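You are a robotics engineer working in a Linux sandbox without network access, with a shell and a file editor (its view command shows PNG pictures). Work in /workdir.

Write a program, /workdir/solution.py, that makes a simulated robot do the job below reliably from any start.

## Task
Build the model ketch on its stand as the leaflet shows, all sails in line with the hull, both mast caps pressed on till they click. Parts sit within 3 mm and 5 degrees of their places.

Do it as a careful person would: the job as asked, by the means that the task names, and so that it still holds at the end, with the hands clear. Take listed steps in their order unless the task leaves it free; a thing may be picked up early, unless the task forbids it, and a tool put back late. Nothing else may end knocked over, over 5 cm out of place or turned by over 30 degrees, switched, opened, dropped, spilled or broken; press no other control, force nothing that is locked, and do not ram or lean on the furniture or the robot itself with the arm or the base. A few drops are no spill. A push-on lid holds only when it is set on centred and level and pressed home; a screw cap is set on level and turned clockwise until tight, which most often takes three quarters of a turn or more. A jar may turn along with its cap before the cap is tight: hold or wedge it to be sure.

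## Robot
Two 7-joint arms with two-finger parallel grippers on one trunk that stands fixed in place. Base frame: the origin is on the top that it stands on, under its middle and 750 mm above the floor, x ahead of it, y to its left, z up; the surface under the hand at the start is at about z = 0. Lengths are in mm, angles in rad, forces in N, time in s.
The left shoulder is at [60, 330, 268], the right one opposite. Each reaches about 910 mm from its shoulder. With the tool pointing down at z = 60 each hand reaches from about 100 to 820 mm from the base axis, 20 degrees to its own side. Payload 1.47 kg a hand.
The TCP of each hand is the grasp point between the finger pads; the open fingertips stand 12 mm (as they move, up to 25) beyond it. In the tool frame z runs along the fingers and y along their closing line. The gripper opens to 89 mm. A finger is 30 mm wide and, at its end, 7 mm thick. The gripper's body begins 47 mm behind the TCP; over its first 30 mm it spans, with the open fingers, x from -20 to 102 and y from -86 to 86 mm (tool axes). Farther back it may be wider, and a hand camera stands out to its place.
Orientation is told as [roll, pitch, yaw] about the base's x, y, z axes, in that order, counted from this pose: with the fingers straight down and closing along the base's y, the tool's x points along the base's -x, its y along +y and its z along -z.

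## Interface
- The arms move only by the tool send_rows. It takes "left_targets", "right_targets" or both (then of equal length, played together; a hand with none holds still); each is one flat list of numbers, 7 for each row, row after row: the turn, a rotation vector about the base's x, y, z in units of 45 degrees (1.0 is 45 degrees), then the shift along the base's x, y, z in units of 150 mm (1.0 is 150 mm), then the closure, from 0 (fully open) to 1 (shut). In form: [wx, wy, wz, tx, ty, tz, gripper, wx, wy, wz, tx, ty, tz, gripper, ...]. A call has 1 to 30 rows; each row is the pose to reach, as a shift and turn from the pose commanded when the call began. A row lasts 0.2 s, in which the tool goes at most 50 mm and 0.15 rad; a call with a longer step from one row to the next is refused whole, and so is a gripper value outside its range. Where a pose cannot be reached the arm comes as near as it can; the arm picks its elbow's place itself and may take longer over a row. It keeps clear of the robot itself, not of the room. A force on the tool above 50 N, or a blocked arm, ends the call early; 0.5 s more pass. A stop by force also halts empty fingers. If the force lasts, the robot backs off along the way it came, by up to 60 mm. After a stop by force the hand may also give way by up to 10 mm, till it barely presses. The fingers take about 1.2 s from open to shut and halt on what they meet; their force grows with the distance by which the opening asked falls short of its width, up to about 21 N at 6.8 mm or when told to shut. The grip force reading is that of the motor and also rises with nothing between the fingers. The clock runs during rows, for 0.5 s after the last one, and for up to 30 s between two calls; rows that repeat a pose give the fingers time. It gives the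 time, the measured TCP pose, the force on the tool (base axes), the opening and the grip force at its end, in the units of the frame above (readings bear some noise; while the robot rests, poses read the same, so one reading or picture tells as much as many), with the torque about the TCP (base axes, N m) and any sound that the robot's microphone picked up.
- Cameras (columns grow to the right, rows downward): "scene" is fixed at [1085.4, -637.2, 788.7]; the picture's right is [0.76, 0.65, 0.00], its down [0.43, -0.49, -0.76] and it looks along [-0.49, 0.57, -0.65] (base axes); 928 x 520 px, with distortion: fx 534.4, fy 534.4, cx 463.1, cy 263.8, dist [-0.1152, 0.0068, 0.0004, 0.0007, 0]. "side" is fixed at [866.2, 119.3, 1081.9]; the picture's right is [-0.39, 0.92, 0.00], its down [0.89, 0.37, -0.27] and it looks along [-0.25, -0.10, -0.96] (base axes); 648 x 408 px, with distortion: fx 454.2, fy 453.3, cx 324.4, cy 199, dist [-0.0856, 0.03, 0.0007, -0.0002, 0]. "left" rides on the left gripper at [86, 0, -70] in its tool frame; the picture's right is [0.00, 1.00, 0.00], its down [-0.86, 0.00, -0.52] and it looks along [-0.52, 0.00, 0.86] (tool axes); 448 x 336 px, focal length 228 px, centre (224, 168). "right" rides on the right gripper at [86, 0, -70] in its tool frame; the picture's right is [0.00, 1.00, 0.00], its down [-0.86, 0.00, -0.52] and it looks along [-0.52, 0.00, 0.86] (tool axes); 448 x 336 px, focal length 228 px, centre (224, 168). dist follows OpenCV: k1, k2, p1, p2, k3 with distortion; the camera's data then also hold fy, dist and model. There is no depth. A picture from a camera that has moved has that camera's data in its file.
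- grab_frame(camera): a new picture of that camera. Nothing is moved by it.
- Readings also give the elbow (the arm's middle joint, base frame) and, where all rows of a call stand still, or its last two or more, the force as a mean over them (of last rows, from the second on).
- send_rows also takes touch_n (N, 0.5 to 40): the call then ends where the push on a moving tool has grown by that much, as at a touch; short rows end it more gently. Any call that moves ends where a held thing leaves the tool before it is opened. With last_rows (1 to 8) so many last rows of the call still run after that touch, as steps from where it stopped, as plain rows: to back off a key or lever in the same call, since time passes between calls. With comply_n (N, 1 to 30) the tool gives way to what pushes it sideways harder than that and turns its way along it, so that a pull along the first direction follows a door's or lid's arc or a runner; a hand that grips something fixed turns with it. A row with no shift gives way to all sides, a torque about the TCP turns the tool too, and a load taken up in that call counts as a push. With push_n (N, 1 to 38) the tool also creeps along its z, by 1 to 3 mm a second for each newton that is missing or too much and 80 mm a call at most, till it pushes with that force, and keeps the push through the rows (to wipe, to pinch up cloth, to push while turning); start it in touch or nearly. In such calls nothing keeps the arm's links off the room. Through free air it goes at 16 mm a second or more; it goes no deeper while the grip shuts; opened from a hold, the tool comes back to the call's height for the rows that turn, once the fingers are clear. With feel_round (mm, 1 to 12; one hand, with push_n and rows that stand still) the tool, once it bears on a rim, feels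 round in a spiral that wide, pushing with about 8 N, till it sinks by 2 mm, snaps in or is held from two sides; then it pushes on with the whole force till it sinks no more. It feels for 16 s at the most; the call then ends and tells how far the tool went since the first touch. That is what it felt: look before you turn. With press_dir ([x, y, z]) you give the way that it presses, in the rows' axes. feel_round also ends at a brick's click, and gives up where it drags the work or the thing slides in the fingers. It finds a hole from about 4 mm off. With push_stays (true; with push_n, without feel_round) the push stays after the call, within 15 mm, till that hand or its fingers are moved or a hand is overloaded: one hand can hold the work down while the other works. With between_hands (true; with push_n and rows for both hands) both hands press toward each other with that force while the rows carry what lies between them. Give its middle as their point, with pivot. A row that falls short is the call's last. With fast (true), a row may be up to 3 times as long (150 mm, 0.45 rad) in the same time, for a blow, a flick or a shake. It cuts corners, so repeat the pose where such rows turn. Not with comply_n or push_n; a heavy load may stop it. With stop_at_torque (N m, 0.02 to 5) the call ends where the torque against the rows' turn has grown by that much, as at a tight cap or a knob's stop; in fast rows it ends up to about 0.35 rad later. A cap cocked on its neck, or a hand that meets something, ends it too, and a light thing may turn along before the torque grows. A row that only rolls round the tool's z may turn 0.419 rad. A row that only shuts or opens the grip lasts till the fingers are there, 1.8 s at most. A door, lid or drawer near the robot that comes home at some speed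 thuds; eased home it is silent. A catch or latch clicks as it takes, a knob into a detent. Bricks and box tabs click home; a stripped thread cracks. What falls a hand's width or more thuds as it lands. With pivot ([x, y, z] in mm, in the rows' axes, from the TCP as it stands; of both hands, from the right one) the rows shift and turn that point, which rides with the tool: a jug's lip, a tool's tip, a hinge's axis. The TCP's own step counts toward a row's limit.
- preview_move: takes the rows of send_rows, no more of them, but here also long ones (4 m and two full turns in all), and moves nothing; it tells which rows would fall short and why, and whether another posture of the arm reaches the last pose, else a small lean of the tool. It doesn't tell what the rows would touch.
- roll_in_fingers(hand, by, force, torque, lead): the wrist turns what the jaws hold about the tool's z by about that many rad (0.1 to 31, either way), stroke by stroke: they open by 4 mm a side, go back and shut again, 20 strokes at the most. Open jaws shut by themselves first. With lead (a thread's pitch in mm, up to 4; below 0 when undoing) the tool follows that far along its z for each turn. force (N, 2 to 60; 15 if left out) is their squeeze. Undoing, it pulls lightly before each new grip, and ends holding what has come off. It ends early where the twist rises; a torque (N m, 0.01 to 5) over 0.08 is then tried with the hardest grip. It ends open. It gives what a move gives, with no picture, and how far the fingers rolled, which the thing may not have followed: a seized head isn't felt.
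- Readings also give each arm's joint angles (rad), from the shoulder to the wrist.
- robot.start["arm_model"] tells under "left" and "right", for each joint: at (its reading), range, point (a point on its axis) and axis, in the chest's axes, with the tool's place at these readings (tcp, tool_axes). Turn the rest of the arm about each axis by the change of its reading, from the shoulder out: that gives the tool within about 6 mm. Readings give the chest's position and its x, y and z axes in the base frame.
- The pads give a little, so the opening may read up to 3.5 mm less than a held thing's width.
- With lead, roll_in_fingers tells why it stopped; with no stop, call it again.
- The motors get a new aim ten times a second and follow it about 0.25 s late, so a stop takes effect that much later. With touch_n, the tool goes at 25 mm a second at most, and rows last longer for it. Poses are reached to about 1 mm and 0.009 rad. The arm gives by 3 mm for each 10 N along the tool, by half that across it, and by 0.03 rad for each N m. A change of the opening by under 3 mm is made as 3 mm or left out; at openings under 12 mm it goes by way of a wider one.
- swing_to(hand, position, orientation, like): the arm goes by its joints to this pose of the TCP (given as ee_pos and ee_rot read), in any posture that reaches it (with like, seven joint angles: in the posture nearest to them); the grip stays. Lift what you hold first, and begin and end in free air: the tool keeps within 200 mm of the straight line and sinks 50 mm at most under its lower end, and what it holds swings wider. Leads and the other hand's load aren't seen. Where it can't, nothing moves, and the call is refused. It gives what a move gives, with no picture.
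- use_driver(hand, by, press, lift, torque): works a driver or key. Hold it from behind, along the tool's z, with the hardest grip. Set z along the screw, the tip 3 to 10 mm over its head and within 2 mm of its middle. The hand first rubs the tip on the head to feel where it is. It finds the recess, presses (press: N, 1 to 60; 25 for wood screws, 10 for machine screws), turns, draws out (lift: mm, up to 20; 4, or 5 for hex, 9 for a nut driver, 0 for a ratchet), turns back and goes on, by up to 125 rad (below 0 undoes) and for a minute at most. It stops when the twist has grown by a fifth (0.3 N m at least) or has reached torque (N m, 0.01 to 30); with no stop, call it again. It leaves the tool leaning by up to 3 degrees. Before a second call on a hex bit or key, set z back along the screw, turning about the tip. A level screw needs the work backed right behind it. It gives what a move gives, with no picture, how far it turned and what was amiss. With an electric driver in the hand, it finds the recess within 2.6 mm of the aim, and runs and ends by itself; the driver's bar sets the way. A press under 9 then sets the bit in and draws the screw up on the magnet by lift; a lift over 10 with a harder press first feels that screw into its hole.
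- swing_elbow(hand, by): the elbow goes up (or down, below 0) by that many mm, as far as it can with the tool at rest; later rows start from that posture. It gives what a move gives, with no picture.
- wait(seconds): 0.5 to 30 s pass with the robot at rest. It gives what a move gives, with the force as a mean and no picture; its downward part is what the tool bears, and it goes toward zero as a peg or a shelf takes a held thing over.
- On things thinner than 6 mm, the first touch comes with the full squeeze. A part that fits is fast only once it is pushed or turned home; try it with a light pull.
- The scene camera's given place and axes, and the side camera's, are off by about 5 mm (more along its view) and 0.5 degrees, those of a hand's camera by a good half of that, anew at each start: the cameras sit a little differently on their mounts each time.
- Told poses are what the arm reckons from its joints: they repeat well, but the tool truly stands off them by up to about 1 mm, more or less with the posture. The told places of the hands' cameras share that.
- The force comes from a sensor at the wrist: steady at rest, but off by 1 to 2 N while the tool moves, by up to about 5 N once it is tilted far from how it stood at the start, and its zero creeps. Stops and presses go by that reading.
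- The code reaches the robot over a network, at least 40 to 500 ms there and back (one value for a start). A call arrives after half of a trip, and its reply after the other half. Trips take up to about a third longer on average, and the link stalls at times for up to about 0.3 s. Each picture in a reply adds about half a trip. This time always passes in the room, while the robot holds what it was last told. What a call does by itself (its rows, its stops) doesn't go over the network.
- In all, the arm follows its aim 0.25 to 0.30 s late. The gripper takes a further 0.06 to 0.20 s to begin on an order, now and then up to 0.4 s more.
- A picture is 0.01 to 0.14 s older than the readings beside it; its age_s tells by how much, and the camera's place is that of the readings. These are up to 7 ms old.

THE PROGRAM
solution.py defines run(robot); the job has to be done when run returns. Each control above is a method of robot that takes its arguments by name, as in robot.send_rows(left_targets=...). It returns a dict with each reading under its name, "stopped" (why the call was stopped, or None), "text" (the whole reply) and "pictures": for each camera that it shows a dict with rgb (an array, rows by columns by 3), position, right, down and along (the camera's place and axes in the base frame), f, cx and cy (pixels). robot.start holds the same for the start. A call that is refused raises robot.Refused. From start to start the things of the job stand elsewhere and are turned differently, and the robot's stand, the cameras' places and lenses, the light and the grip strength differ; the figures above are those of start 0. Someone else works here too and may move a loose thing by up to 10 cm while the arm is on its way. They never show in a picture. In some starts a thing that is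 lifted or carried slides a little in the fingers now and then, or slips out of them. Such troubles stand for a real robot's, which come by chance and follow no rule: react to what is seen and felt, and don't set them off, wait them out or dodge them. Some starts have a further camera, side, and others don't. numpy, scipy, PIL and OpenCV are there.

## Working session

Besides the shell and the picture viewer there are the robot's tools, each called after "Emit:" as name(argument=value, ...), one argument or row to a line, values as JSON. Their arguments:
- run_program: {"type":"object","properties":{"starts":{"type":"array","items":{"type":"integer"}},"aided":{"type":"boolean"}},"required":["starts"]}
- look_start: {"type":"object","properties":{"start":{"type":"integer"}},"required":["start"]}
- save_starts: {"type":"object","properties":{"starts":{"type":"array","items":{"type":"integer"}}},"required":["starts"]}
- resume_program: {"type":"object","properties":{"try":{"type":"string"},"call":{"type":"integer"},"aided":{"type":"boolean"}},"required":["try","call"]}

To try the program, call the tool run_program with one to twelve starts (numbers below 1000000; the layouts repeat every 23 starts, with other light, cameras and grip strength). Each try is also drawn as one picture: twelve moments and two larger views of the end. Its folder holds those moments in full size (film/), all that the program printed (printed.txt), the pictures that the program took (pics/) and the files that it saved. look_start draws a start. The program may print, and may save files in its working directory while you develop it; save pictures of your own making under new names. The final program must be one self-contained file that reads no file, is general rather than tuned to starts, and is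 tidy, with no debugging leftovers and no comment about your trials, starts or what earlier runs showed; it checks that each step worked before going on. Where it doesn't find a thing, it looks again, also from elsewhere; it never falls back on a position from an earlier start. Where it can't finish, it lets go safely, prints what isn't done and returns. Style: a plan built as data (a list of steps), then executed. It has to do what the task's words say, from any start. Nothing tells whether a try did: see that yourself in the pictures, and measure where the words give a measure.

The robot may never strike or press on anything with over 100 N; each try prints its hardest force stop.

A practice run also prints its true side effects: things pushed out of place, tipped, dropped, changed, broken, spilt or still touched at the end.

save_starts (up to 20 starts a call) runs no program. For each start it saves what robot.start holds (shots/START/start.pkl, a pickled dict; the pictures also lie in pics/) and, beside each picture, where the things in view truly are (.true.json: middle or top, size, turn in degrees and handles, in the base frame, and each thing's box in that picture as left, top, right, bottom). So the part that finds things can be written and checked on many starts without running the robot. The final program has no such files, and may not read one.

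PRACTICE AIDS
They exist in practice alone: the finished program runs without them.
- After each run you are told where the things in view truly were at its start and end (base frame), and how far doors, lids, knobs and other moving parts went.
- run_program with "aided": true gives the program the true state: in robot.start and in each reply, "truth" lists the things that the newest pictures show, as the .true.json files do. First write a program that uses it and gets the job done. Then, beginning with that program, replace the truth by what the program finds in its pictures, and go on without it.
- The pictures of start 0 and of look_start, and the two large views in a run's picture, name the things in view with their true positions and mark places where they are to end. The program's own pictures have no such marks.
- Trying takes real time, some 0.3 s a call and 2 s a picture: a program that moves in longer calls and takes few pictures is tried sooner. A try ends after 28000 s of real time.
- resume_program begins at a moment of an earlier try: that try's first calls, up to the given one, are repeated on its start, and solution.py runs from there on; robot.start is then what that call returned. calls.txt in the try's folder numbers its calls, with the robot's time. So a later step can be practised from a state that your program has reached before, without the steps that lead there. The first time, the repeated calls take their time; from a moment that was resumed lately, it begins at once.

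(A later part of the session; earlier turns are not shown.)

```bash
cd /workdir/dev; cat p1_core.py p2_parts.py
```

```text
"""Builds the model ketch on its stand, step by step as the leaflet shows."""
import itertools
import operator
from contextlib import suppress
from dataclasses import dataclass, field, replace
from functools import cache, cached_property

import cv2
import numpy as np
from scipy.spatial import ConvexHull, cKDTree
from scipy.spatial.transform import Rotation

# ---------------------------------------------------------------- frames (mm, 4 x 4 poses)

EX, EY, EZ = np.eye(3)
TOOL_DOWN = np.diag([-1.0, 1.0, -1.0, 1.0])
FAR = 20.0  # clearances are not told apart beyond this


def unit(v):
    v = np.asarray(v, float)
    return v / np.maximum(np.linalg.norm(v, axis=-1, keepdims=True), 1e-12)


def shift(x=0.0, y=0.0, z=0.0):
    pose = np.eye(4)
    pose[:3, 3] = x, y, z
    return pose


def turn(axis, degrees=None):
    """A turn about an axis; without degrees, the axis is a rotation vector in rad."""
    vector = np.asarray(axis, float) if degrees is None else unit(axis) * np.radians(degrees)
    pose = np.eye(4)
    pose[:3, :3] = cv2.Rodrigues(vector)[0]
    return pose


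def twist(d):
    """The pose for a shift (mm) and a rotation vector (degrees)."""
    return shift(*d[:3]) @ turn(np.radians(d[3:6]))


def inv(pose):
    out = np.eye(4)
    out[:3, :3] = pose[:3, :3].T
    out[:3, 3] = -pose[:3, :3].T @ pose[:3, 3]
    return out


def apply(pose, points):
    return np.asarray(points, float) @ pose[:3, :3].T + pose[:3, 3]


def rotvec(pose):
    return Rotation.from_matrix(pose[:3, :3]).as_rotvec()


def gap(a, b):
    """How far two poses are apart: mm and degrees."""
    return np.linalg.norm(a[:3, 3] - b[:3, 3]), np.degrees(np.linalg.norm(rotvec(inv(a) @ b)))


def angle(u, v):
    return np.degrees(np.arccos(np.clip(unit(u) @ unit(v), -1, 1)))


def between(a, b, s):
    pose = turn(rotvec(b @ inv(a)) * s) @ a
    pose[:3, 3] = a[:3, 3] + (b[:3, 3] - a[:3, 3]) * s
    return pose


def align(u, v):
    """The least turn that takes direction u to direction v."""
    axis = np.cross(unit(u), unit(v))
    if np.linalg.norm(axis) < 1e-6:
        axis = np.cross(u, EX if abs(unit(u)[0]) < 0.9 else EY)
    return turn(axis, angle(u, v))


def about(point, rotation):
    return shift(*point) @ rotation @ shift(*-np.asarray(point, float))


def heading(pose):
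    return np.degrees(np.arctan2(pose[1, 0], pose[0, 0]))


def flat(pose, z):
    """A pose made level, at a height."""
    return shift(*pose[:2, 3], z) @ turn(EZ, heading(pose))


# ---------------------------------------------------------------- shapes

class Solid:
    """A convex body lofted through rings of corners. A flat one (one ring) is a mere outline."""

    def __init__(self, rings, colour=None, drawn=True, creased=True):
        rings = np.asarray(rings, float)
        self.colour, self.drawn = colour, drawn
        self.corners = rings.reshape(-1, 3)
        count, size = rings.shape[:2]
        ring, step = np.arange(size), (np.arange(size) + 1) % size
        ends = [unit(np.cross(r - r.mean(0), r[step] - r.mean(0)).sum(0)) for r in (rings[0], rings[-1])]
        if count == 1:
            self.planes = None
            self.edges = np.c_[ring, step]
            self.normals = np.tile(ends[0], (size, 2, 1))
            self.sharp = np.ones(size, bool)
            return
        hand = np.sign(ends[0] @ (rings[-1].mean(0) - rings[0].mean(0)))
        sides = hand * unit(np.cross(rings[1:, step] - rings[:-1], rings[1:] - rings[:-1, step]))
        bands = np.concatenate([np.tile(-hand * ends[0], (1, size, 1)), sides, np.tile(hand * ends[1], (1, size, 1))])
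        edges = [np.c_[ring, step] + k * size for k in range(count)]
        normals = [np.stack([bands[k], bands[k + 1]], 1) for k in range(count)]
        edges += [np.c_[ring, ring + size] + k * size for k in range(count - 1)]
        normals += [np.stack([sides[k], sides[k, ring - 1]], 1) for k in range(count - 1)]
        self.edges, self.normals = np.concatenate(edges), np.concatenate(normals)
        self.sharp = creased & ((self.normals[:, 0] * self.normals[:, 1]).sum(1) < 0.6)
        self.planes = np.unique(ConvexHull(self.corners).equations.round(4), axis=0)
        self.middle = (self.corners.min(0) + self.corners.max(0)) / 2
        self.radius = np.linalg.norm(self.corners - self.middle, axis=1).max()

    def depth(self, points):
        """How far points lie inside (below 0: at least so far outside)."""
        return -(points @ self.planes[:, :3].T + self.planes[:, 3]).max(1)

    def hides(self, eye, points, slack):
        """Which of the points this body hides from the eye."""
        rays = points - eye
        along = np.clip(rays @ (self.middle - eye) / (rays * rays).sum(1), 0, 1)
        near = np.flatnonzero(np.linalg.norm(eye + rays * along[:, None] - self.middle, axis=1) < self.radius + 3)
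        hidden = np.zeros(len(points), bool)
        if len(near):
            rate = rays[near] @ self.planes[:, :3].T
            rate[rate == 0] = 1e-9
            cut = -(self.planes[:, :3] @ eye + self.planes[:, 3] + slack) / rate
            enter = np.where(rate < 0, cut, 0).max(1)
            hidden[near] = enter < np.where(rate > 0, cut, 1).min(1).clip(max=1)
        return hidden


def rectangle(x0, x1, y0, y1, z):
    return [(x0, y0, z), (x1, y0, z), (x1, y1, z), (x0, y1, z)]


def circle(x, y, z, radius, corners=20):
    a = np.linspace(0, 2 * np.pi, corners, endpoint=False)
    radius = radius * 2 / (1 + np.cos(np.pi / corners))
    return np.c_[x + radius * np.cos(a), y + radius * np.sin(a), np.full(corners, z)]


def box(x0, x1, half, z0, z1, colour, y=0.0, **more):
    return Solid([rectangle(x0, x1, y - half, y + half, z) for z in (z0, z1)], colour, **more)


def lathe(x, profile, colour, y=0.0, pose=np.eye(4), **more):
    """A round body from pairs of height and radius."""
    return Solid([apply(pose, circle(x, y, z, r)) for z, r in profile], colour, **more)


def plate(outline, half, colour, **more):
    """A plate in the plane y = 0 from pairs of x and z."""
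    return Solid([[(x, y, z) for x, z in outline] for y in (-half, half)], colour, **more)


def mark(outline):
    return Solid([outline])


class Shape:
    """A rigid thing made of solids, with sample points on its edges and on its skin."""

    def __init__(self, *solids, spacing=2.0):
        self.solids, self.spacing = [s for s in solids if s.planes is not None], spacing
        self.planes = np.concatenate([s.planes for s in self.solids])
        self.first_planes = np.cumsum([0] + [len(s.planes) for s in self.solids[:-1]])
        self.corners = np.concatenate([s.corners for s in solids])
        low, high = self.corners.min(0), self.corners.max(0)
        self.middle, self.size = (low + high) / 2, high - low
        self.radius = np.linalg.norm(self.corners - self.middle, axis=1).max()
        starts = np.cumsum([0] + [len(s.corners) for s in solids])
        drawn = [(s, start) for s, start in zip(solids, starts) if s.drawn]
        edges = np.concatenate([s.edges + start for s, start in drawn])
        spans = self.corners[edges[:, 1]] - self.corners[edges[:, 0]]
        lengths = np.linalg.norm(spans, axis=1)
        counts = np.where(lengths > 0.3, np.maximum(1, np.round(lengths / spacing)), 0).astype(int)
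        owner = np.repeat(np.arange(len(edges)), counts)
        self.ends = edges[owner]
        self.share = np.concatenate([(np.arange(n) + 0.5) / max(n, 1) for n in counts])[:, None]
        self.points = self.corners[self.ends[:, 0]] + spans[owner] * self.share
        self.tangents = unit(spans)[owner]
        self.lengths = (lengths / np.maximum(counts, 1))[owner]
        self.normals = np.concatenate([s.normals for s, _ in drawn])[owner]
        self.sharp = np.concatenate([s.sharp for s, _ in drawn])[owner]

    @cached_property
    def centroid(self):
        cones = [(s.corners[ConvexHull(s.corners).simplices], s.middle) for s in self.solids]
        return np.average(np.concatenate([(bases.sum(1) + tip) / 4 for bases, tip in cones]), 0,
                          np.concatenate([np.abs(np.linalg.det(bases - tip)) for bases, tip in cones]))

    @cached_property
    def skin(self):
        """Points all over the surface, and the solid that each belongs to."""
        pitch, points, owners = 1.5 * self.spacing, [], []
        for k, solid in enumerate(self.solids):
            found = [solid.corners]
            for triangle in solid.corners[ConvexHull(solid.corners).simplices]:
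                n = int(np.ptp(triangle, axis=0).max() / pitch * 1.5) + 1
                i, j = np.triu_indices(n + 1)
                found.append(np.c_[i, j - i, n - j] @ triangle / n)
            found = np.concatenate(found)
            found = found[np.unique(np.floor(found / pitch), axis=0, return_index=True)[1]]
            points.append(found)
            owners.append(np.full(len(found), k))
        return np.concatenate(points), np.concatenate(owners)

    def distance(self, points):
        """How near the nearest of the points comes to the shape (below 0: inside)."""
        points = points[(np.abs(points - self.middle) < self.size / 2 + FAR).all(1)]
        if not len(points):
            return FAR
        heights = self.planes[:, :3] @ points.T + self.planes[:, 3:]
        return min(FAR, np.maximum.reduceat(heights, self.first_planes).min())

    def hides(self, eye, points, slack):
        hidden = np.zeros(len(points), bool)
        for solid in self.solids:
            rest = np.flatnonzero(~hidden)
            hidden[rest] = solid.hides(eye, points[rest], slack)
        return hidden

    def outline(self, eye):
        """The edge samples that an eye at this place (in the shape's frame) sees."""
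        facing = np.einsum("nij,nj->ni", self.normals, eye - self.points) > 0
        index = np.flatnonzero((facing[:, 0] != facing[:, 1]) | (self.sharp & facing[:, 0]))
        return index[~self.hides(eye, self.points[index], 0.12)]


# ---------------------------------------------------------------- the hand

def finger_tip(opening):
    """How far the fingertips stand beyond the TCP."""
    return np.sqrt(55.0 ** 2 - (opening / 2 - 8.9) ** 2) - 30.0


def finger_poses(opening):
    return [turn(EZ, a) @ shift(0, opening / 2, finger_tip(opening)) for a in (0, 180)]


PAD = [(-13, -1.7), (13, -1.7), (14.3, -3), (14.3, -36), (13, -37.2), (-13, -37.2), (-14.3, -36), (-14.3, -3)]
FINGER = Shape(Solid([[(x, y, z) for x, z in PAD] for y in (0.1, 2.1)], creased=False),
               box(-15.4, 15.4, 2.5, -39, -1.9, None, 4.6, creased=False), box(-7.9, 7.9, 3.4, -48, -11.9, None, 10.5, creased=False),
               Solid([[(x, y, z) for y, z in ((4, -40), (14, -37), (51, -59), (43, -85), (0, -85))] for x in (-18, 18)],
                     drawn=False))
FINGER_BULK = Shape(box(-15.5, 15.5, 3.5, -45, 0, None, 3.5), *FINGER.solids[2:])
PALM = Shape(Solid([rectangle(-24, 24, -50, 50, -45), rectangle(-38, 38, -50, 50, -150)]),
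             lathe(0, [(-292, 38), (-150, 38)], None), box(-53, -26, 17, -114, -76, None), box(-10, 10, 10, -177, -155, None, -46),
             plate([(72, -80), (94, -60), (108, -84), (86, -101)], 15, None),
             plate([(36, -115), (78, -86), (86, -96), (36, -128)], 6, None), spacing=20)


# ---------------------------------------------------------------- the kit (x to the bow, z up, as built)

@dataclass
class Pinch:
    """Where the pads may bear on a part, and how wide it is there."""
    point: tuple
    width: float
    across: tuple = (0, 1, 0)
    cost: float = 0.0
    skews: tuple = (0,)  # by how many degrees the jaws may sit askew on it, to fetch the part from afar


class Makeshift(Pinch):
    """A pinch that serves only to pick up a part that has tumbled, and to turn it over."""


@dataclass(eq=False)
class Kind:
    """What is known of a part."""
    shape: Shape
    pinches: list = ()
    symmetry: int = 1  # how many turns about its z leave it the same
    entry: float = 0.0  # how far it travels from first meeting its seat till it is home
    way: tuple = (0, 0, -1)  # the direction of that travel
    berth: tuple = (0, 0, 0)  # by how much it is kept to one side till that travel begins
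    holder: np.ndarray = None  # its pose in the tray's holder, if it comes in one
    draw: float = 0.0  # how far it has to be drawn up to be clear of that holder
    firm: float = 2.5  # the push (N) at which it counts as stopped
    snap: float = 0.0  # the last of its travel, for which it has to be pressed
    play: float = 4.5  # the degrees by which it may seem turned in its seat
    pivot: tuple = None  # the point about which it can lean or turn in its seat
    sheet: tuple = None  # where it is held to trim it, if it turns freely about its z
    rests: tuple = ()  # the sides that it may lie on, if not all on which it is steady
    sure: float = 0.42  # the likeness from which no better fit need be looked for
    tints: np.ndarray = None  # seen from above and from below

    @property
    def large(self):
        return self.shape.radius > 40

    @property
    def swivels(self):
        return self.sheet is not None


def waterline(stern, bow, beam, transom, stem, z):
    u = np.linspace(-1, 1, 21)
    half = np.where(u < 0, beam - (beam - transom) * np.abs(u) ** 2.25, beam - (beam - stem) * np.abs(u) ** 2.6)
    side = np.c_[np.interp(u, (-1, 1), (stern, bow)), -half, np.full(21, z)]
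    return np.r_[side, side[::-1] * (1, -1, 1)]


def lens(length, width, z):
    u = np.linspace(-1, 1, 13)
    side = np.c_[u * length, -0.3 - width * (1 - np.abs(u) ** 2.28), np.full(13, z)]
    return np.r_[side, side[::-1] * (1, -1, 1)]


def mast(height):
    shape = Shape(lathe(0, [(0, 1.7), (4, 3.85), (height - 24, 3.85)], "orange"),
                  lathe(0, [(height - 24, 3.85), (height - 4, 3.85), (height, 1.7)], "white"))
    return shape, [Pinch((0, 0, height - 20), 7.7), Pinch((0, 0, height - 50), 7.7, cost=0.5), Makeshift((0, 0, 0.3 * height), 7.7, cost=2)]


def spar(start, end, radius):
    start, end = (np.array([x, 0, z]) for x, z in (start, end))
    return lathe(0, [(0, radius), (np.linalg.norm(end - start), radius)], "orange", pose=shift(*start) @ align(EZ, end - start))


def sail(height, sheet, colour):
    spars = [spar(*sheet[:2], 1.9), spar(*sheet[2:], 2.4)] if len(sheet) == 4 else []
    shape = Shape(lathe(0, [(0, 6.8), (height, 6.8)], colour), mark(circle(0, 0, height, 4.3)), mark(circle(0, 0, 0, 4.3)[::-1]),
                  plate(sheet, 1.6, colour), *spars)
    lying = Makeshift((0, 0, 4), 13.6, EX, 3) if spars else Makeshift((0, 0, height / 2), height, EZ, 3)
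    faces = [Makeshift((x * share, 0, z + (1 - share) * (height / 2 - z)), 3.2, cost=4) for x, z in sheet[1:-1] for share in (0.6, 0.8)]
    return shape, [Pinch((0, 0, height - 12), 13.6), Pinch((0, 0, height - 30), 13.6, cost=0.3), lying, *faces]


def hollow(x, y):
    return mark(rectangle(-x, x, -y, y, 0)[::-1])


def hull_pinches(z, width):
    return [Pinch((-3, 0, z), width, skews=range(-24, 25, 8)), *[Pinch((x, 0, z), width, cost=3) for x in (-28, 22)]]


ROUND = 24
LYING = turn(EY, 90)
RED_TOP = (-142, 154, 27, 11.9, 0.4)
RED_HULL = Shape(
    Solid([waterline(-125, 115, 9, 4, 0.4, 0), waterline(-137, 148, 23.5, 10, 0.4, 15), waterline(*RED_TOP, 25)],
          "red", drawn=False),
    mark(waterline(*RED_TOP, 25)), *[lathe(x, [(25, 4), (33.6, 4), (35, 2.5)], "brass") for x in (-70, 60)], spacing=3)
BLUE_HULL = Shape(
    Solid([waterline(*RED_TOP, -22), waterline(-155.3, 163.6, 29.2, 16.9, 2.2, 0)], "deck"),
    box(-148.5, -137.5, 5.5, 0, 12.5, "brass"), mark(rectangle(-147.3, -138.7, -4.3, 4.3, 12.5)),
    *[lathe(x, [(0, 7.8), (24, 7.8)], "brass") for x in (-95, 50)], *[mark(circle(x, 0, 24, 5.5)) for x in (-95, 50)],
    box(-76, -48, 11, 0, 4, "teak"), lathe(-29, [(0, 2.9), (8.4, 2.9)], "teak"), box(1, 25, 5, 0, 4, "teak"),
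    box(69, 83, 7, 0, 4, "teak"), box(93.4, 112.6, 4.1, 0, 15.4, "brass"), box(116, 120, 6, 0, 10.3, "brass"),
    box(128, 152, 6.5, 0, 10.4, "brass"), spacing=2.5)
RUDDER = Shape(
    box(-3, 3, 3, 0, 14.6, "orange"), box(-25.4, 7.7, 5.8, 14.6, 26, "white"),
    lathe(0, [(7.7, 2.1), (30.6, 2.1)], "orange", pose=shift(z=23.1) @ LYING),
    plate([(-23, 14.6), (-34.7, -24.2), (-32.8, -41), (-11.7, -41), (-11.7, 14.6)], 2, "tan"))
BOWSPRIT = Shape(
    Solid([apply(LYING, rectangle(-w, w, -w, w, z)) for z, w in ((0, 2.7), (2, 4), (61, 4))], "orange"),
    lathe(0, [(61, 3.8), (79, 3)], "orange", pose=LYING), lathe(0, [(79, 3), (94.5, 2.5)], "white", pose=LYING))
CABIN = Shape(box(-18.3, 18.3, 15.4, 0, 19.4, "teak"), lathe(0, [(19.4, 3.2), (28, 3.2)], "brass"), hollow(14.8, 11.8))
HATCH = Shape(Solid([rectangle(-w, w, -w, w, z) for z, w in ((0, 10.9), (11.8, 10.9), (14, 9.8))], "green"), hollow(7.8, 7.8))
DINGHY = Shape(Solid([lens(26.8, 11.3, 0), lens(26.3, 11.4, 7.8), lens(23.7, 8.25, 13.5), lens(20.5, 0.4, 17.3)], "yellow"),
               hollow(12.8, 5.8))
CASK = Shape(lathe(0, [(0, 7.8), (6, 8), (14, 8), (19.9, 7.15)], "oak"), mark(circle(0, 0, 0, 3.7)[::-1]))
BUOY = Shape(lathe(0, [(4.2 * (1 - np.cos(a)), 7.7 + 4.2 * np.sin(a)) for a in np.linspace(0, np.pi, 7)], "buoy"),
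             mark(circle(0, 0, 5, 3.7)))
DOME, DOME_RADIUS = (0, 0, 11.5), 7.45
CAP = Shape(lathe(0, [(0, DOME_RADIUS), *[(DOME[2] + DOME_RADIUS * np.sin(a), DOME_RADIUS * np.cos(a)) for a in np.radians((0, 27, 54, 78))]], "brass"),
            mark(circle(0, 0, 0, 5.8)[::-1]))
FORESAIL = Shape(box(-8, 8, 1.5, 0, 21, "canvas"), plate([(-39.4, 23), (99.5, 17), (-39.3, 151.1)], 1.5, "canvas"))

KINDS = {
    "red hull": Kind(RED_HULL, [*hull_pinches(22, 54), Makeshift((-3, 0, 16), 48, cost=3), Makeshift((60, 0, 30), 8, EX, 8)],
                     entry=12, sure=0.6),
    "blue hull": Kind(BLUE_HULL, [*hull_pinches(-3, 57.8), Makeshift((-3, 0, -18), 55.4, cost=3), Makeshift((50, 0, 14), 15.6, EX, 5)],
                      entry=10, sure=0.48),
    "rudder": Kind(RUDDER, [Pinch((-8, 0, 21), 11.8), *[Makeshift((-22.9, y, -28), 22.6, EX, 3) for y in (-2, 2)],
                            Makeshift((24, 0, 23.1), 4.2, EZ, 6), Makeshift((-21, 0, -20), 4, cost=6)],
                   entry=12.5, berth=(-7, 0, 0), holder=shift(-335, -100, 45), draw=15, firm=0.9),
    "bowsprit": Kind(BOWSPRIT, [Pinch((54, 0, 1), 8)], entry=32, way=(-1, 0, 0), holder=shift(277, -100, 14), rests=(-EZ,)),
    "cask": Kind(CASK, [Pinch((0, 0, 12), 16.1), Pinch((0, 0, 16), 16.1, cost=1), Pinch((0, 0, 10), 20, EZ, 2)], ROUND, entry=8.4),
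    "cabin": Kind(CABIN, [Pinch((0, 0, 11), 30.8), Pinch((0, 0, 11), 36.6, EX, 1)], 2, entry=5, sure=0.36),
    "dinghy": Kind(DINGHY, [Pinch((0, 0, 7), 23.8), Pinch((0, 0, 6), 53, EX, 2), Makeshift((0, 0, 3), 23.8, cost=1)], 2, entry=5),
    "hatch": Kind(HATCH, [Pinch((0, 0, 8), 22.1), Makeshift((0, 0, 3), 22.1, cost=1)], 4, entry=5),
    "lifebuoy": Kind(BUOY, [Pinch((0, 0, 4.2), 23.8)], ROUND, entry=9, play=12, rests=(-EZ,), sure=0.36),
    "short mast": Kind(*mast(120), ROUND, entry=24, holder=shift(-380, -25, 0), draw=24, pivot=(0, 0, 12)),
    "long mast": Kind(*mast(196), ROUND, entry=24, holder=shift(410, -25, 0), draw=24, pivot=(0, 0, 12)),
    "small sail": Kind(*sail(80, [(-6, 12.7), (-83.1, 14), (-56.5, 104.6), (-6, 77.4)], "tan"), entry=96,
                       holder=shift(-245, 5, 0), draw=80, pivot=(0, 0, 40), sheet=(-52, 0, 92)),
    "large sail": Kind(*sail(94, [(-6, 13.5), (-127, 16), (-89.8, 130.3), (-6, 90.8)], "tan"), entry=172,
                       holder=shift(-220, 90, 0), draw=94, pivot=(0, 0, 40), sheet=(-78, 0, 118)),
    "topsail": Kind(*sail(63, [(-6, 3.3), (-84.1, 41), (-6, 62)], "canvas"), entry=78,
                    holder=shift(410, 90, 0), draw=63, pivot=(0, 0, 40), sheet=(-70, 0, 34)),
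    "foresail": Kind(FORESAIL, [*[Pinch((x, 0, z), 3) for x, z in ((15, 80), (35, 60), (-5, 100))], Makeshift((70, 0, 30), 3, cost=4),
                                *[Makeshift((0, y, 7), 16, EX, 3) for y in (-1.5, 1.5)]], entry=16,
                     holder=shift(270, 10, 0), draw=16),
    "mizzen cap": Kind(CAP, [Pinch((0, 0, 7), 15.1), Pinch((0, 0, 9.5), 19, EZ, 4)], ROUND, entry=12, snap=2.5, play=12),
}
KINDS["main cap"] = KINDS["mizzen cap"]

TINTS = {  # brightness, redness and yellowness, as logarithms and counted from the board's grey
    "red hull": (-0.2, 0.7, 0.4), "blue hull": (-0.16, 0.19, 0.38), "rudder": (-0.1, 0.2, 0.22), "bowsprit": (-0.18, 0.32, 0.64),
    "cask": (-0.34, 0.22, 0.37), "cabin": (-0.3, 0.19, 0.17), "dinghy": (-0.15, 0.18, 1.02), "hatch": (-0.42, -0.42, 0.04),
    "lifebuoy": (-0.13, 0.42, 0.42), "short mast": (-0.15, 0.28, 0.55), "long mast": (-0.15, 0.28, 0.6),
    "small sail": (-0.65, 0.55, 0.68), "large sail": (-0.65, 0.55, 0.68), "topsail": (0, 0.07, 0.17), "foresail": (0, 0.07, 0.17),
    "main cap": (-0.42, 0.2, 0.7),
}
UNDERSIDE_TINTS = {"blue hull": (-0.55, -0.31, -0.59)}
for name, tint in TINTS.items():
    KINDS[name].tints = np.array([tint, UNDERSIDE_TINTS.get(name, tint)])

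BOARD_HEIGHT = 11.0
BOARD = Shape(box(-405, 435, 170, -BOARD_HEIGHT, 0, "grey", -50), spacing=8)
STAND = Shape(box(-99.5, 99.5, 39.6, 0, 17.3, "slate"),
              *[lathe(x, [(17.3, 9.6), (30, 7.7)], "brass") for x in (-45, 45)],
              *[lathe(x, [(30, 3.4), (40.5, 3.4), (42, 2.2)], "brass") for x in (-45, 45)], spacing=3)
TRAY = Shape(*BOARD.solids, *STAND.solids, spacing=6)
HOLDERS = Shape(
    *[lathe(x, [(0, 13), (24, 13)], "teak", -25) for x in (-380, 410)], box(-342.8, -327.2, 7.6, 0, 57, "teak", -100),
    box(256.7, 283.3, 7.4, 0, 16, "teak", 10), *[box(x - 3, x + 3, 11, 0, 10, "teak", -100) for x in (291, 335)],
    *[lathe(x, [(0, 3.8), (height, 3.8)], "teak", y, drawn=False)
      for x, y, height in ((-245, 5, 60), (-220, 90, 60), (410, 90, 50))])
LEANING = turn(EY, 63.2)
LEAFLET = Shape(Solid([apply(LEANING, rectangle(-303, 0, -210.4, 210.4, z)) for z in (-3, 0)], "white"),
                *[mark(apply(LEANING, rectangle(-98.5 - 87.6 * row, -10.9 - 87.6 * row, 100 * column, 100 * column + 100, 0.1)))
                  for row in range(3) for column in range(-2, 2) if (row + column) % 2], spacing=8)
```

```bash
cd /workdir/dev; cat p5_arm.py p6_plan.py
```

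```text
# ---------------------------------------------------------------- the arms

UPPER_ARM, FOREARM, FOREARM_KINK, WRIST_OFFSET, HAND_LENGTH = 297.7, 351.3, np.radians(12.75), 76.0, 246.8
FULL_OPENING = 88.8
BACK_OFF = 60.0


class Setback(Exception):
    """Something did not go as planned; it may be worth another try."""


def dot(u, v):
    return (u * v).sum(-1, keepdims=True)


class Posture:
    """How an arm with its elbow up stands at tool poses (one, or an array of them)."""

    def __init__(self, shoulder, poses):
        axis = poses[..., :3, 2]
        self.shoulder = shoulder
        self.hub = poses[..., :3, 3] - HAND_LENGTH * axis
        forearm = unit(self.hub - shoulder) * (1, 1, 0)
        for _ in range(6):
            out = unit(forearm - axis * dot(forearm, axis))
            self.wrist = self.hub - WRIST_OFFSET * out
            ahead = unit(self.wrist - shoulder)
            span = dot(self.wrist - shoulder, ahead)
            up = unit(EZ - ahead * ahead[..., 2:])
            along = (UPPER_ARM ** 2 - FOREARM ** 2 + span ** 2) / (2 * span)
            self.elbow = shoulder + ahead * along + up * np.sqrt((UPPER_ARM ** 2 - along ** 2).clip(0))
            chord = unit(self.wrist - self.elbow)
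            forearm = chord * np.cos(FOREARM_KINK) + unit(chord * dot(up, chord) - up) * np.sin(FOREARM_KINK)
        self.span = span[..., 0]
        self.bend = np.degrees(np.arccos(dot(forearm, axis).clip(-1, 1)))[..., 0]
        x = poses[..., :3, 0]
        self.wind = np.degrees(np.arctan2(dot(np.cross(out, x), axis), dot(out, x)))[..., 0]
        self.roll = np.degrees(np.arccos(dot(unit(np.cross(forearm, axis)), np.cross(up, ahead)).clip(-1, 1)))[..., 0]

    def possible(self, slack=0):
        return ((self.span < 640 + slack) & (self.span > 230 - slack) & (self.bend > 17 - slack) & (self.bend < 160 + slack)
                & (self.roll < 95 + slack))

    @property
    def strain(self):
        """A cost that grows toward the arm's limits, and is infinite beyond them."""
        cost = ((self.span - 590).clip(0) / 25) ** 2 + ((np.abs(self.wind) - 125).clip(0) / 20) ** 2
        cost += ((40 - self.bend).clip(0) / 15) ** 2 + (self.roll / 60) ** 2
        return np.where(self.possible() & (np.abs(self.wind) < 162), cost, np.inf)


def closure_for(opening):
    return float(np.clip(1 - opening / FULL_OPENING, 0, 1))


class Arm:
    """One arm with its gripper and its camera."""

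    def __init__(self, robot, side):
        self.robot, self.side = robot, side
        joint = robot.start["arm_model"][side]["point"][0]
        self.shoulder = np.asarray(robot.start["chest position"]) + joint
        self.offset = np.zeros(3)  # what its told places lack
        self.clicks = 0  # how many were heard while it moved
        self.read(robot.start)
        self.aim = self.pose  # the pose last commanded, from which rows count
        self.closure = closure_for(self.opening)
        self.mount = Body(inv(self.pose) @ camera_pose(robot.start["pictures"][side]))
        self.first_view = self.view(robot.start["pictures"][side])
        self.held = None
        self.source = None  # where the held part can go back to: a pose, the shift that takes it out, and its support there
        self.hold = None  # the held part's pose and a view of it, as last made sure of

    def read(self, reply):
        def reading(name):
            return np.asarray(reply[f"{self.side}_{name}"], float)

        self.pose = shift(*reading("ee_pos") + self.offset)
        self.pose[:3, :3] = Rotation.from_euler("xyz", reading("ee_rot")).as_matrix()
        self.pose = self.pose @ TOOL_DOWN
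        self.opening, self.force = float(reading("opening")), reading("ft_force")
        self.joints = reading("joint angles")
        self.wind = np.degrees(self.joints[6]) * (1 if self.side == "right" else -1)
        self.elbow, self.reply = reading("elbow"), reply
        self.clicks += any(sound in str(reply.get("heard")) for sound in ("click", "snap"))

    def send(self, poses, **options):
        """Plays up to 30 poses as rows. Tells why they were stopped, if they were."""
        rows = [[*rotvec(pose @ inv(self.aim)) * 4 / np.pi, *(pose - self.aim)[:3, 3] / 150, self.closure] for pose in poses]
        try:
            self.read(self.robot.send_rows(**{f"{self.side}_targets": np.ravel(rows).tolist()}, **options))
        except self.robot.Refused as refusal:
            raise Setback(f"a move was refused: {refusal}") from refusal
        astray = self.reply["stopped"] or max(gap(poses[-1], self.pose)) > 2.5
        self.aim = self.pose if astray else between(poses[-1], self.pose, 0.2)
        if self.held and ("left the tool" in (self.reply["stopped"] or "") or self.opening < 1):
            raise Setback(f"the {self.let_loose().name} slipped out")
        return self.reply["stopped"]

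    def let_loose(self):
        """Notes that the held part is on its own again, and gives it."""
        part, self.held = self.held, None
        part.pose, part.carrier = self.pose @ part.pose, None
        return part

    def play(self, poses, **options):
        for start in range(0, len(poses), 30):
            stopped = self.send(poses[start:start + 30], **options)
            if stopped:
                return stopped
        return None

    def follow(self, waypoints, step=40.0, **options):
        """Goes through poses on straight lines."""
        poses, last = [], self.aim
        for pose in waypoints:
            distance, degrees = gap(last, pose)
            count = int(max(distance / step, degrees / 7.5)) + 1
            poses += [between(last, pose, (k + 1) / count) for k in range(count)]
            last = pose
        return self.play(poses, **options)

    def travel(self, poses):
        """Plays a long way in pieces, and keeps the elbow up between them, since it tends to drift."""
        for start in range(0, len(poses), 8):
            sag = Posture(self.shoulder, self.pose).elbow[2] - self.elbow[2]
            if sag > 6:
                with suppress(self.robot.Refused):
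                    self.read(self.robot.swing_elbow(hand=self.side, by=sag + 20))
            stopped = self.follow(poses[start:start + 8])
            if stopped:
                return stopped
        return None

    def grip(self, opening):
        self.closure = closure_for(opening)
        self.send([self.aim])

    def back_off(self):
        """Draws the hand back along its fingers, as far as the arm can."""
        poses = stack(lambda back: self.aim @ shift(z=-back), np.linspace(15, BACK_OFF, 4))
        self.follow(list(itertools.takewhile(lambda pose: Posture(self.shoulder, pose).possible(8), poses)))

    def settle(self):
        self.send([self.aim] * 2)

    def view(self, picture):
        return View(picture, self.mount, self.pose, self.side, self.opening)

    def look(self):
        self.settle()
        return self.view(self.robot.grab_frame(camera=self.side)["pictures"][self.side])


# ---------------------------------------------------------------- planning

def ground(tray, points):
    """The height of the board or the table under points."""
    on_board = (np.abs(apply(inv(tray), points) - BOARD.middle)[..., :2] < BOARD.size[:2] / 2).all(-1)
    return tray[2, 3] - BOARD_HEIGHT * ~on_board


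@cache
def hand_corners(opening):
    return np.concatenate([PALM.corners] + [apply(pose, FINGER_BULK.corners) for pose in finger_poses(opening)])


class Room:
    """What stands in the way: the skins of bodies, the board, the table and the wall beside it."""

    def __init__(self, tray, bodies):
        self.tray = tray
        rim = apply(tray, np.concatenate([np.linspace(a, b, 280) for a, b in zip(BOARD.corners[4:], BOARD.corners[[5, 6, 7, 4]])]))
        points = np.concatenate([rim] + [apply(body.pose, body.shape.skin[0]) for body in bodies])
        self.points = points[np.argsort(points[:, 2])]
        self.tall = self.points[self.points[:, 2] > 60][::6]

    def near(self, corners):
        low, high = corners.min(0) - FAR, corners.max(0) + FAR
        points = self.points[np.searchsorted(self.points[:, 2], low[2]):]
        points = points[(points[:, 0] > low[0]) & (points[:, 0] < high[0])]
        return points[(points[:, 1] > low[1]) & (points[:, 1] < high[1]) & (points[:, 2] < high[2])]

    def bounds(self, corners):
        return min((corners[:, 2] - ground(self.tray, corners)).min(), WALL - (corners[:, 1] - self.tray[1, 3]).max())

    def clearance(self, pose, shape):
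        corners = apply(pose, shape.corners)
        return min(self.bounds(corners), shape.distance(apply(inv(pose), self.near(corners))))

    def hand_clearance(self, tool, opening):
        corners = apply(tool, hand_corners(opening))
        return min(self.bounds(corners), hand_distance(apply(inv(tool), self.near(corners)), opening))

    def arm_clearance(self, shoulder, tools):
        posture = Posture(shoulder, tools)
        least = FAR
        joints = (np.broadcast_to(shoulder, posture.hub.shape), posture.elbow, posture.wrist, posture.hub)
        for starts, ends, radius in zip(joints, joints[1:], (60, 52, 42)):
            for a, b in zip(starts, ends):
                least = min(least, self.line_clearance(a, b, radius))
        return least

    def line_clearance(self, a, b, radius):
        """How near tall things come to a rod between two points."""
        points = self.tall[np.searchsorted(self.tall[:, 2], min(a[2], b[2]) - radius - FAR):] - a
        along = (points @ (b - a) / ((b - a) @ (b - a))).clip(0, 1)
        return np.linalg.norm(points - along[:, None] * (b - a), axis=1).min(initial=FAR + radius) - radius


def hand_distance(points, opening):
    """How near points, given in the tool's frame, come to the hand. The palm is given a wider berth."""
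    folded = points[np.abs(points[:, 0]) < 18 + FAR]
    folded[:, 1] = np.abs(folded[:, 1])
    least = FINGER_BULK.distance(folded - (0, opening / 2, finger_tip(opening)))
    return least if least < 0 else min(least, PALM.distance(points) - 2)


def leg(shoulder, start, end, wind):
    """Poses on a straight line, with the last joint turning evenly so that it never passes its stop."""
    winds = Posture(shoulder, np.array([start, end])).wind
    winds[0] += 360 * np.round((wind - winds[0]) / 360)
    lean = align(start[:3, 2], end[:3, 2])
    count = int(max(gap(start, end)[0] / 18, abs(winds[1] - winds[0]) / 3.5, gap(start, end)[1] / 3.5)) + 1
    shares = np.arange(1, count + 1) / count
    poses = np.array([turn(rotvec(lean) * s) @ start for s in shares])
    poses[:, :3, 3] = start[:3, 3] + (end[:3, 3] - start[:3, 3]) * shares[:, None]
    rolls = winds[0] + (winds[1] - winds[0]) * shares - Posture(shoulder, poses).wind
    return [pose @ turn(EZ, roll) for pose, roll in zip(poses, rolls)], winds[1]


class NoWay(Setback):
    """No free way leads to a pose."""


def route(arm, goal, room):
    """A free way for the hand and what it holds, as a list of legs."""
    def clearance(pose):
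        load = room.clearance(pose @ arm.held.pose, arm.held.shape) if arm.held else FAR
        return min(load, room.hand_clearance(pose, arm.opening))

    def raised(pose, height):
        pose = shift(z=max(0, height - pose[2, 3])) @ pose
        inward = unit((arm.shoulder - pose[:3, 3]) * (1, 1, 0))
        for _ in range(15):
            if Posture(arm.shoulder, pose).span < 632:
                break
            pose = shift(*10 * inward) @ pose
        return pose

    def detours():
        """Stops on the way, with the room to keep: straight up and over at first, then also backing out and round."""
        yield [], 15
        for margin, height in itertools.product((15, 9), range(int(min(arm.pose[2, 3], goal[2, 3])) + 40, 520, 40)):
            yield [raised(arm.pose, height), raised(goal, height)], margin
        dice = np.random.default_rng(0)
        for _ in range(200):
            height, aside = dice.uniform(200, 480), dice.normal(0, 60, (2, 3)) * (1, 1, 0)
            outs = [pose @ shift(z=-dice.choice((0, 40, 80))) for pose in (arm.pose, goal)]
            yield [outs[0], *[raised(shift(*move) @ pose, height) for move, pose in zip(aside, outs)], outs[1]], 9

    ends = [(arm.pose, clearance(arm.pose)), (goal, max(1, clearance(goal)))]
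    links = min(5, room.arm_clearance(arm.shoulder, np.array([arm.pose, goal]))) - 1
    for vias, margin in detours():
        legs, last, wind = [], arm.pose, arm.wind
        for stop in [*vias, goal]:
            if max(gap(last, stop)) > 0.01 or stop is goal:
                poses, wind = leg(arm.shoulder, last, stop, wind)
                legs.append(poses)
                last = stop
        poses = np.concatenate(legs)
        if not Posture(arm.shoulder, poses[2:]).possible(8).all() or room.arm_clearance(arm.shoulder, poses[::2]) < links:
            continue
        if all(clearance(pose) >= min(margin, *(c - 1 + 0.2 * max(0, gap(pose, end)[0] - 50) for end, c in ends)) for pose in poses):
            return legs
    raise NoWay("no free way")


def stack(function, values):
    return np.array([function(value) for value in values])


@cache
def likes_of(kind):
    """The turns that leave a part the same."""
    return stack(lambda k: turn(EZ, 360 * k / kind.symmetry), range(kind.symmetry))


def mismatch(kind, a, b):
    """The degrees by which two poses of a part differ, apart from turns that leave it the same."""
    return angle(a[:3, 2], b[:3, 2]) if kind.symmetry == ROUND else min(gap(a, b @ like)[1] for like in likes_of(kind))


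@cache
def grasps_of(kind):
    """Every way to hold a part: the tool's pose in the part's frame, the pinch and a cost."""
    found = []
    for pinch in kind.pinches:
        frame = shift(*pinch.point) @ align(EY, pinch.across) @ TOOL_DOWN
        for flip, lean, skew in itertools.product((0, 180), np.arange(-180, 180, 7.5), pinch.skews):
            turned = frame @ turn(EZ, flip) @ turn(EY, lean) @ turn(EX, skew)
            for bite, offset in itertools.product((16, 12, 9, 7, 5.5, 4, 3, 2.3), (0, -5, 5, -10, 10, -12.5, 12.5)):
                depth = bite + pinch.width / 2 * abs(np.sin(np.radians(skew)))
                cost = pinch.cost + abs(skew) / 3 + (offset / 8) ** 2 + (max(0, 13 - bite) / 5) ** 2 + 3 * (abs(offset) > 10) + 3 * (bite < 3)
                found.append((turned @ shift(offset, 0, depth - finger_tip(pinch.width)), pinch, cost))
    poses, pinches, costs = zip(*found)
    return np.array(poses), pinches, np.array(costs)


@cache
def skews_of(kind):
    """For each grasp of a part, the sine of the angle by which the jaws sit askew."""
    grasps, pinches, _ = grasps_of(kind)
    return np.linalg.norm(np.cross(grasps[:, :3, 1], [pinch.across for pinch in pinches]), axis=1).round(3)


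@cache
def makeshifts_of(kind):
    return np.array([isinstance(pinch, Makeshift) for pinch in grasps_of(kind)[1]])


@cache
def fits_hand(kind, g):
    """Whether only the pads touch a part in one of its grasps, and nothing on the way there."""
    grasps, pinches, _ = grasps_of(kind)
    points = apply(inv(grasps[g]), kind.shape.skin[0])
    return all(hand_distance(points + back * EZ, pinches[g].width + 6 + 20 * skews_of(kind)[g]) >= 1 for back in (0, 30))


def turned_alike(poses, other):
    """Which poses are turned by less than about 22 degrees from another."""
    return (poses[:, :3, :3] * other[:3, :3]).sum((1, 2)) > 2.85


class Station:
    """One end of a transfer: what it costs an arm to hold a part at a pose, with each grasp and each like turn.

    travel: the shift that takes the part out of that place. spares: how much wider than the part the jaws may open, and the cost.
    """

    def __init__(self, arm, room, part, pose, travel, spares):
        kind, shunned = part.kind, part.misses if spares is TAKING else ()
        self.arm, self.room, self.kind, self.pose, self.travel, self.spares = arm, room, kind, pose, travel, spares
        self.grasps, pinches, _ = grasps_of(kind)
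        self.widths = widths = np.array([pinch.width for pinch in pinches])
        self.turns = likes_of(kind)
        self.costs = np.full((len(widths), len(self.turns)), np.inf)
        self.openings = {}
        tips = np.stack([np.c_[np.full(len(widths), x), y * widths / 2, finger_tip(widths)] for x in (-15.5, 15.5) for y in (-1, 1)], 1)
        for k, like in enumerate(self.turns):
            tools = pose @ like @ self.grasps
            tilt = np.degrees(np.arccos(-tools[:, 2, 2].clip(-1, 1)))
            good = np.flatnonzero(tilt < 93 if part.tumbled else (tilt < 70) & ~makeshifts_of(kind))
            corners = tips[good] @ tools[good, :3, :3].transpose(0, 2, 1) + tools[good, None, :3, 3]
            height = (corners[..., 2] - ground(room.tray, corners)).min(1)
            good = good[height >= 0.5]
            drawn = tools[good]
            drawn[:, :3, 3] += travel
            strain = np.maximum(Posture(arm.shoulder, tools[good]).strain, Posture(arm.shoulder, drawn).strain)
            self.costs[good, k] = strain + (tilt[good] / 35) ** 2
            for other in shunned:
                self.costs[:, k] += 4 * turned_alike(tools, other)

    def examine(self, g, k):
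        """Adds to a cost what it lacks for want of room. Tells whether that was still to do."""
        if (g, k) in self.openings:
            return False
        tool, width = self.pose @ self.turns[k] @ self.grasps[g], self.widths[g]
        backs = [tool @ shift(z=-back) for back in (0, 15, 35, BACK_OFF)]
        draws = [shift(*self.travel * s) @ tool for s in np.linspace(0, 1, int(np.linalg.norm(self.travel) / 20) + 2)[1:]]
        draws.append(shift(z=10) @ draws[-1])
        extra, self.openings[g, k] = np.inf, None
        for spare, cost in self.spares:
            opening, least = min(FULL_OPENING, max(14, width + spare)), FAR
            for pose, jaws in [(tool, width), *[(p, opening) for p in backs], *[(p, width) for p in draws]]:
                least = min(least, self.room.hand_clearance(pose, jaws))
                if least < 0.5:
                    break
            cost += (max(0, 6 - least) / 3.3) ** 2
            if least >= 0.5 and cost < extra:
                extra, self.openings[g, k] = cost, opening
        if extra < np.inf:
            poses = np.array(backs + draws)
            links = self.room.arm_clearance(self.arm.shoulder, poses)
            extra += ((FAR - links) / 15) ** 2 if links > 0 and Posture(self.arm.shoulder, poses).possible(3).all() else np.inf
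            camera = draws[-1] @ self.arm.mount.pose
            extra += 2 * (self.room.line_clearance(camera[:3, 3], apply(camera, 70 * EZ), 12) < 0)
        self.costs[g, k] += extra
        return True


WALL = 740.0
EASY, HARD, DESPERATE = 17, 45, 80  # the costs up to which a transfer is made at once, or at all, and a relay
TAKING, LEAVING = ((18, 0), (9, 1)), ((9, 0),)


@dataclass(eq=False)
class Transfer:
    """How one arm takes a part from where it is to where it is to go."""
    arm: Arm
    pinch: Pinch
    grasp: np.ndarray  # the tool in the part's frame
    first: np.ndarray  # the like pose of the part that is taken as its own, from its present one
    last: np.ndarray  # the like pose that it is brought to, from the goal
    opening: float
    cost: float


def drawing(kind, pose, distance):
    """The shift that takes a part at a pose out of its seat."""
    return -pose[:3, :3] @ kind.way * distance


def plan_transfer(takes, leaves, limit):
    """The cheapest way to bring a part from one place to another, given as a station for each arm; None if all cost too much."""
    best = None
    for take, leave in zip(takes, leaves):
        grasps, pinches, costs = grasps_of(take.kind)
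        totals = costs + take.costs.min(1) + leave.costs.min(1)
        while totals.min() < limit:
            g = totals.argmin()
            i, j = take.costs[g].argmin(), leave.costs[g].argmin()
            if not fits_hand(take.kind, g):
                totals[g] = np.inf
            elif take.examine(g, i) or leave.examine(g, j):
                totals[g] = costs[g] + take.costs[g].min() + leave.costs[g].min()
            else:
                limit = totals[g]
                best = Transfer(take.arm, pinches[g], grasps[g], take.turns[i], leave.turns[j], take.openings[g, i], limit)
    return best


def choices(arm, kind, station, count):
    """The cheapest grasps that serve at a station, or in free air if there is none; no two of them alike."""
    grasps, pinches, costs = grasps_of(kind)
    extras, found = station.costs if station else np.zeros((len(costs), 1)), []
    totals = np.where(skews_of(kind) > 0, np.inf, costs + extras.min(1))
    while len(found) < count and totals.min() < HARD:
        g = totals.argmin()
        k = extras[g].argmin()
        if not fits_hand(kind, g):
            totals[g] = np.inf
        elif station and station.examine(g, k):
            totals[g] = costs[g] + extras[g].min()
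        else:
            opening, like = station.openings[g, k] if station else max(14, pinches[g].width + 9), likes_of(kind)[k]
            found.append(Transfer(arm, pinches[g], grasps[g], like, like, opening, totals[g]))
            totals[turned_alike(grasps, grasps[g]) & (np.linalg.norm((grasps - grasps[g])[:, :3, 3], axis=1) < 14)] = np.inf
    return found


def hand_bodies(tool, opening):
    return [Body(tool, PALM)] + [Body(tool @ pose, FINGER_BULK) for pose in finger_poses(opening)]


def hands_apart(one, other):
    """Whether a hand can come to its grasp, or leave it, while another one holds the part."""
    points = np.concatenate([apply(inv(one.grasp) @ body.pose, body.shape.skin[0]) for body in hand_bodies(other.grasp, other.pinch.width)])
    return all(hand_distance(points + back * EZ, opening) > 6
               for back, opening in ((0, one.opening), (0, one.pinch.width), (20, one.opening), (45, one.opening)))


MEETINGS = np.array([shift(x, 0, z) @ turn(EZ, yaw) @ turn(EX, roll) @ turn(EY, pitch) for x, z, yaw, roll, pitch in
                     itertools.product((380, 460), (380, 450), (-20, 0, 20), (-20, 0, 20), range(0, 360, 15))])


def meeting_of(giver, taker, shape, room):
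    """The pose of a part at which one hand best takes it from the other, and the cost; None if that cannot be done."""
    left, right = sorted((giver, taker), key=lambda hand: hand.arm.side)
    if angle(left.grasp[:3, 2], right.grasp[:3, 2]) < 60 or not (hands_apart(left, right) and hands_apart(right, left)):
        return None
    poses = MEETINGS @ align((right.grasp - left.grasp)[:3, 2], EY) @ shift(*-(left.grasp + right.grasp)[:3, 3] / 2)
    costs = 0
    for hand in (left, right):
        tools = poses @ hand.grasp
        costs += np.maximum(*(Posture(hand.arm.shoulder, tools @ shift(z=-back)).strain for back in (0, BACK_OFF))) + 2 * (1 + tools[:, 2, 2])
    for k in np.argsort(costs)[:40]:
        tools = [poses[k] @ hand.grasp for hand in (left, right)]
        if costs[k] < 20 and min(room.clearance(poses[k], shape), *(room.hand_clearance(tool, FULL_OPENING) for tool in tools)) > 17:
            return poses[k], costs[k]
    return None


def plan_relay(takes, leaves, limit):
    """The cheapest way to pass a part from hand to hand, once or twice, on its way between two places.

    Gives each hand's transfer and the poses at which the hands meet; None if all ways cost too much.
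    """
    kind, arms, best = takes[0].kind, [take.arm for take in takes], None
    meeting = cache(lambda giver, taker: meeting_of(giver, taker, kind.shape, takes[0].room))
    firsts, lasts = ([choices(end.arm, kind, end, count) for end in ends] for ends, count in ((takes, 8), (leaves, 25)))
    relays = [relay for a, b in ((0, 1), (1, 0)) for stages in ((firsts[a], lasts[b]), (firsts[a], choices(arms[b], kind, None, 100), lasts[a]))
              for relay in itertools.product(*stages)]
    for cost, relay in sorted(((sum(hand.cost + 6 for hand in relay) - 6, relay) for relay in relays), key=first):
        if cost > limit - 4:
            break
        if all(meeting(*pair) for pair in zip(relay, relay[1:])):
            poses, costs = zip(*map(meeting, relay, relay[1:]))
            if cost + sum(costs) < limit:
                limit, best = cost + sum(costs), (relay, poses)
    return best


def viewpoints(arm, target, distance, earlier):
    """Tool poses that aim the camera at a point, with their costs; directions taken earlier are shunned."""
    aims = list(itertools.product(range(0, 360, 30), (-15, 0, 15, 30, 45), (1, 1.3, 1.7, 2.2)))
    poses = stack(lambda aim: turn(EZ, aim[0]) @ turn(EY, aim[1]) @ TOOL_DOWN, aims)
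    cameras, scales = poses @ arm.mount.pose, np.array(aims)[:, 2]
    poses[:, :3, 3] = target - cameras[:, :3, 2] * distance * scales[:, None] - cameras[:, :3, 3]
    posture = Posture(arm.shoulder, poses)
    costs = posture.strain + 4 * (scales - 1) + np.abs(posture.wind - arm.wind) / 150 + 3 * (1 + cameras[:, 2, 2])
    costs += np.linalg.norm(poses[:, :3, 3] - arm.pose[:3, 3], axis=1) / 300
    for eye in earlier:
        costs += 6 * (1 - np.degrees(np.arccos((cameras[:, :3, 2] @ unit(target - eye)).clip(-1, 1))) / 45).clip(0)
    return poses, costs
```

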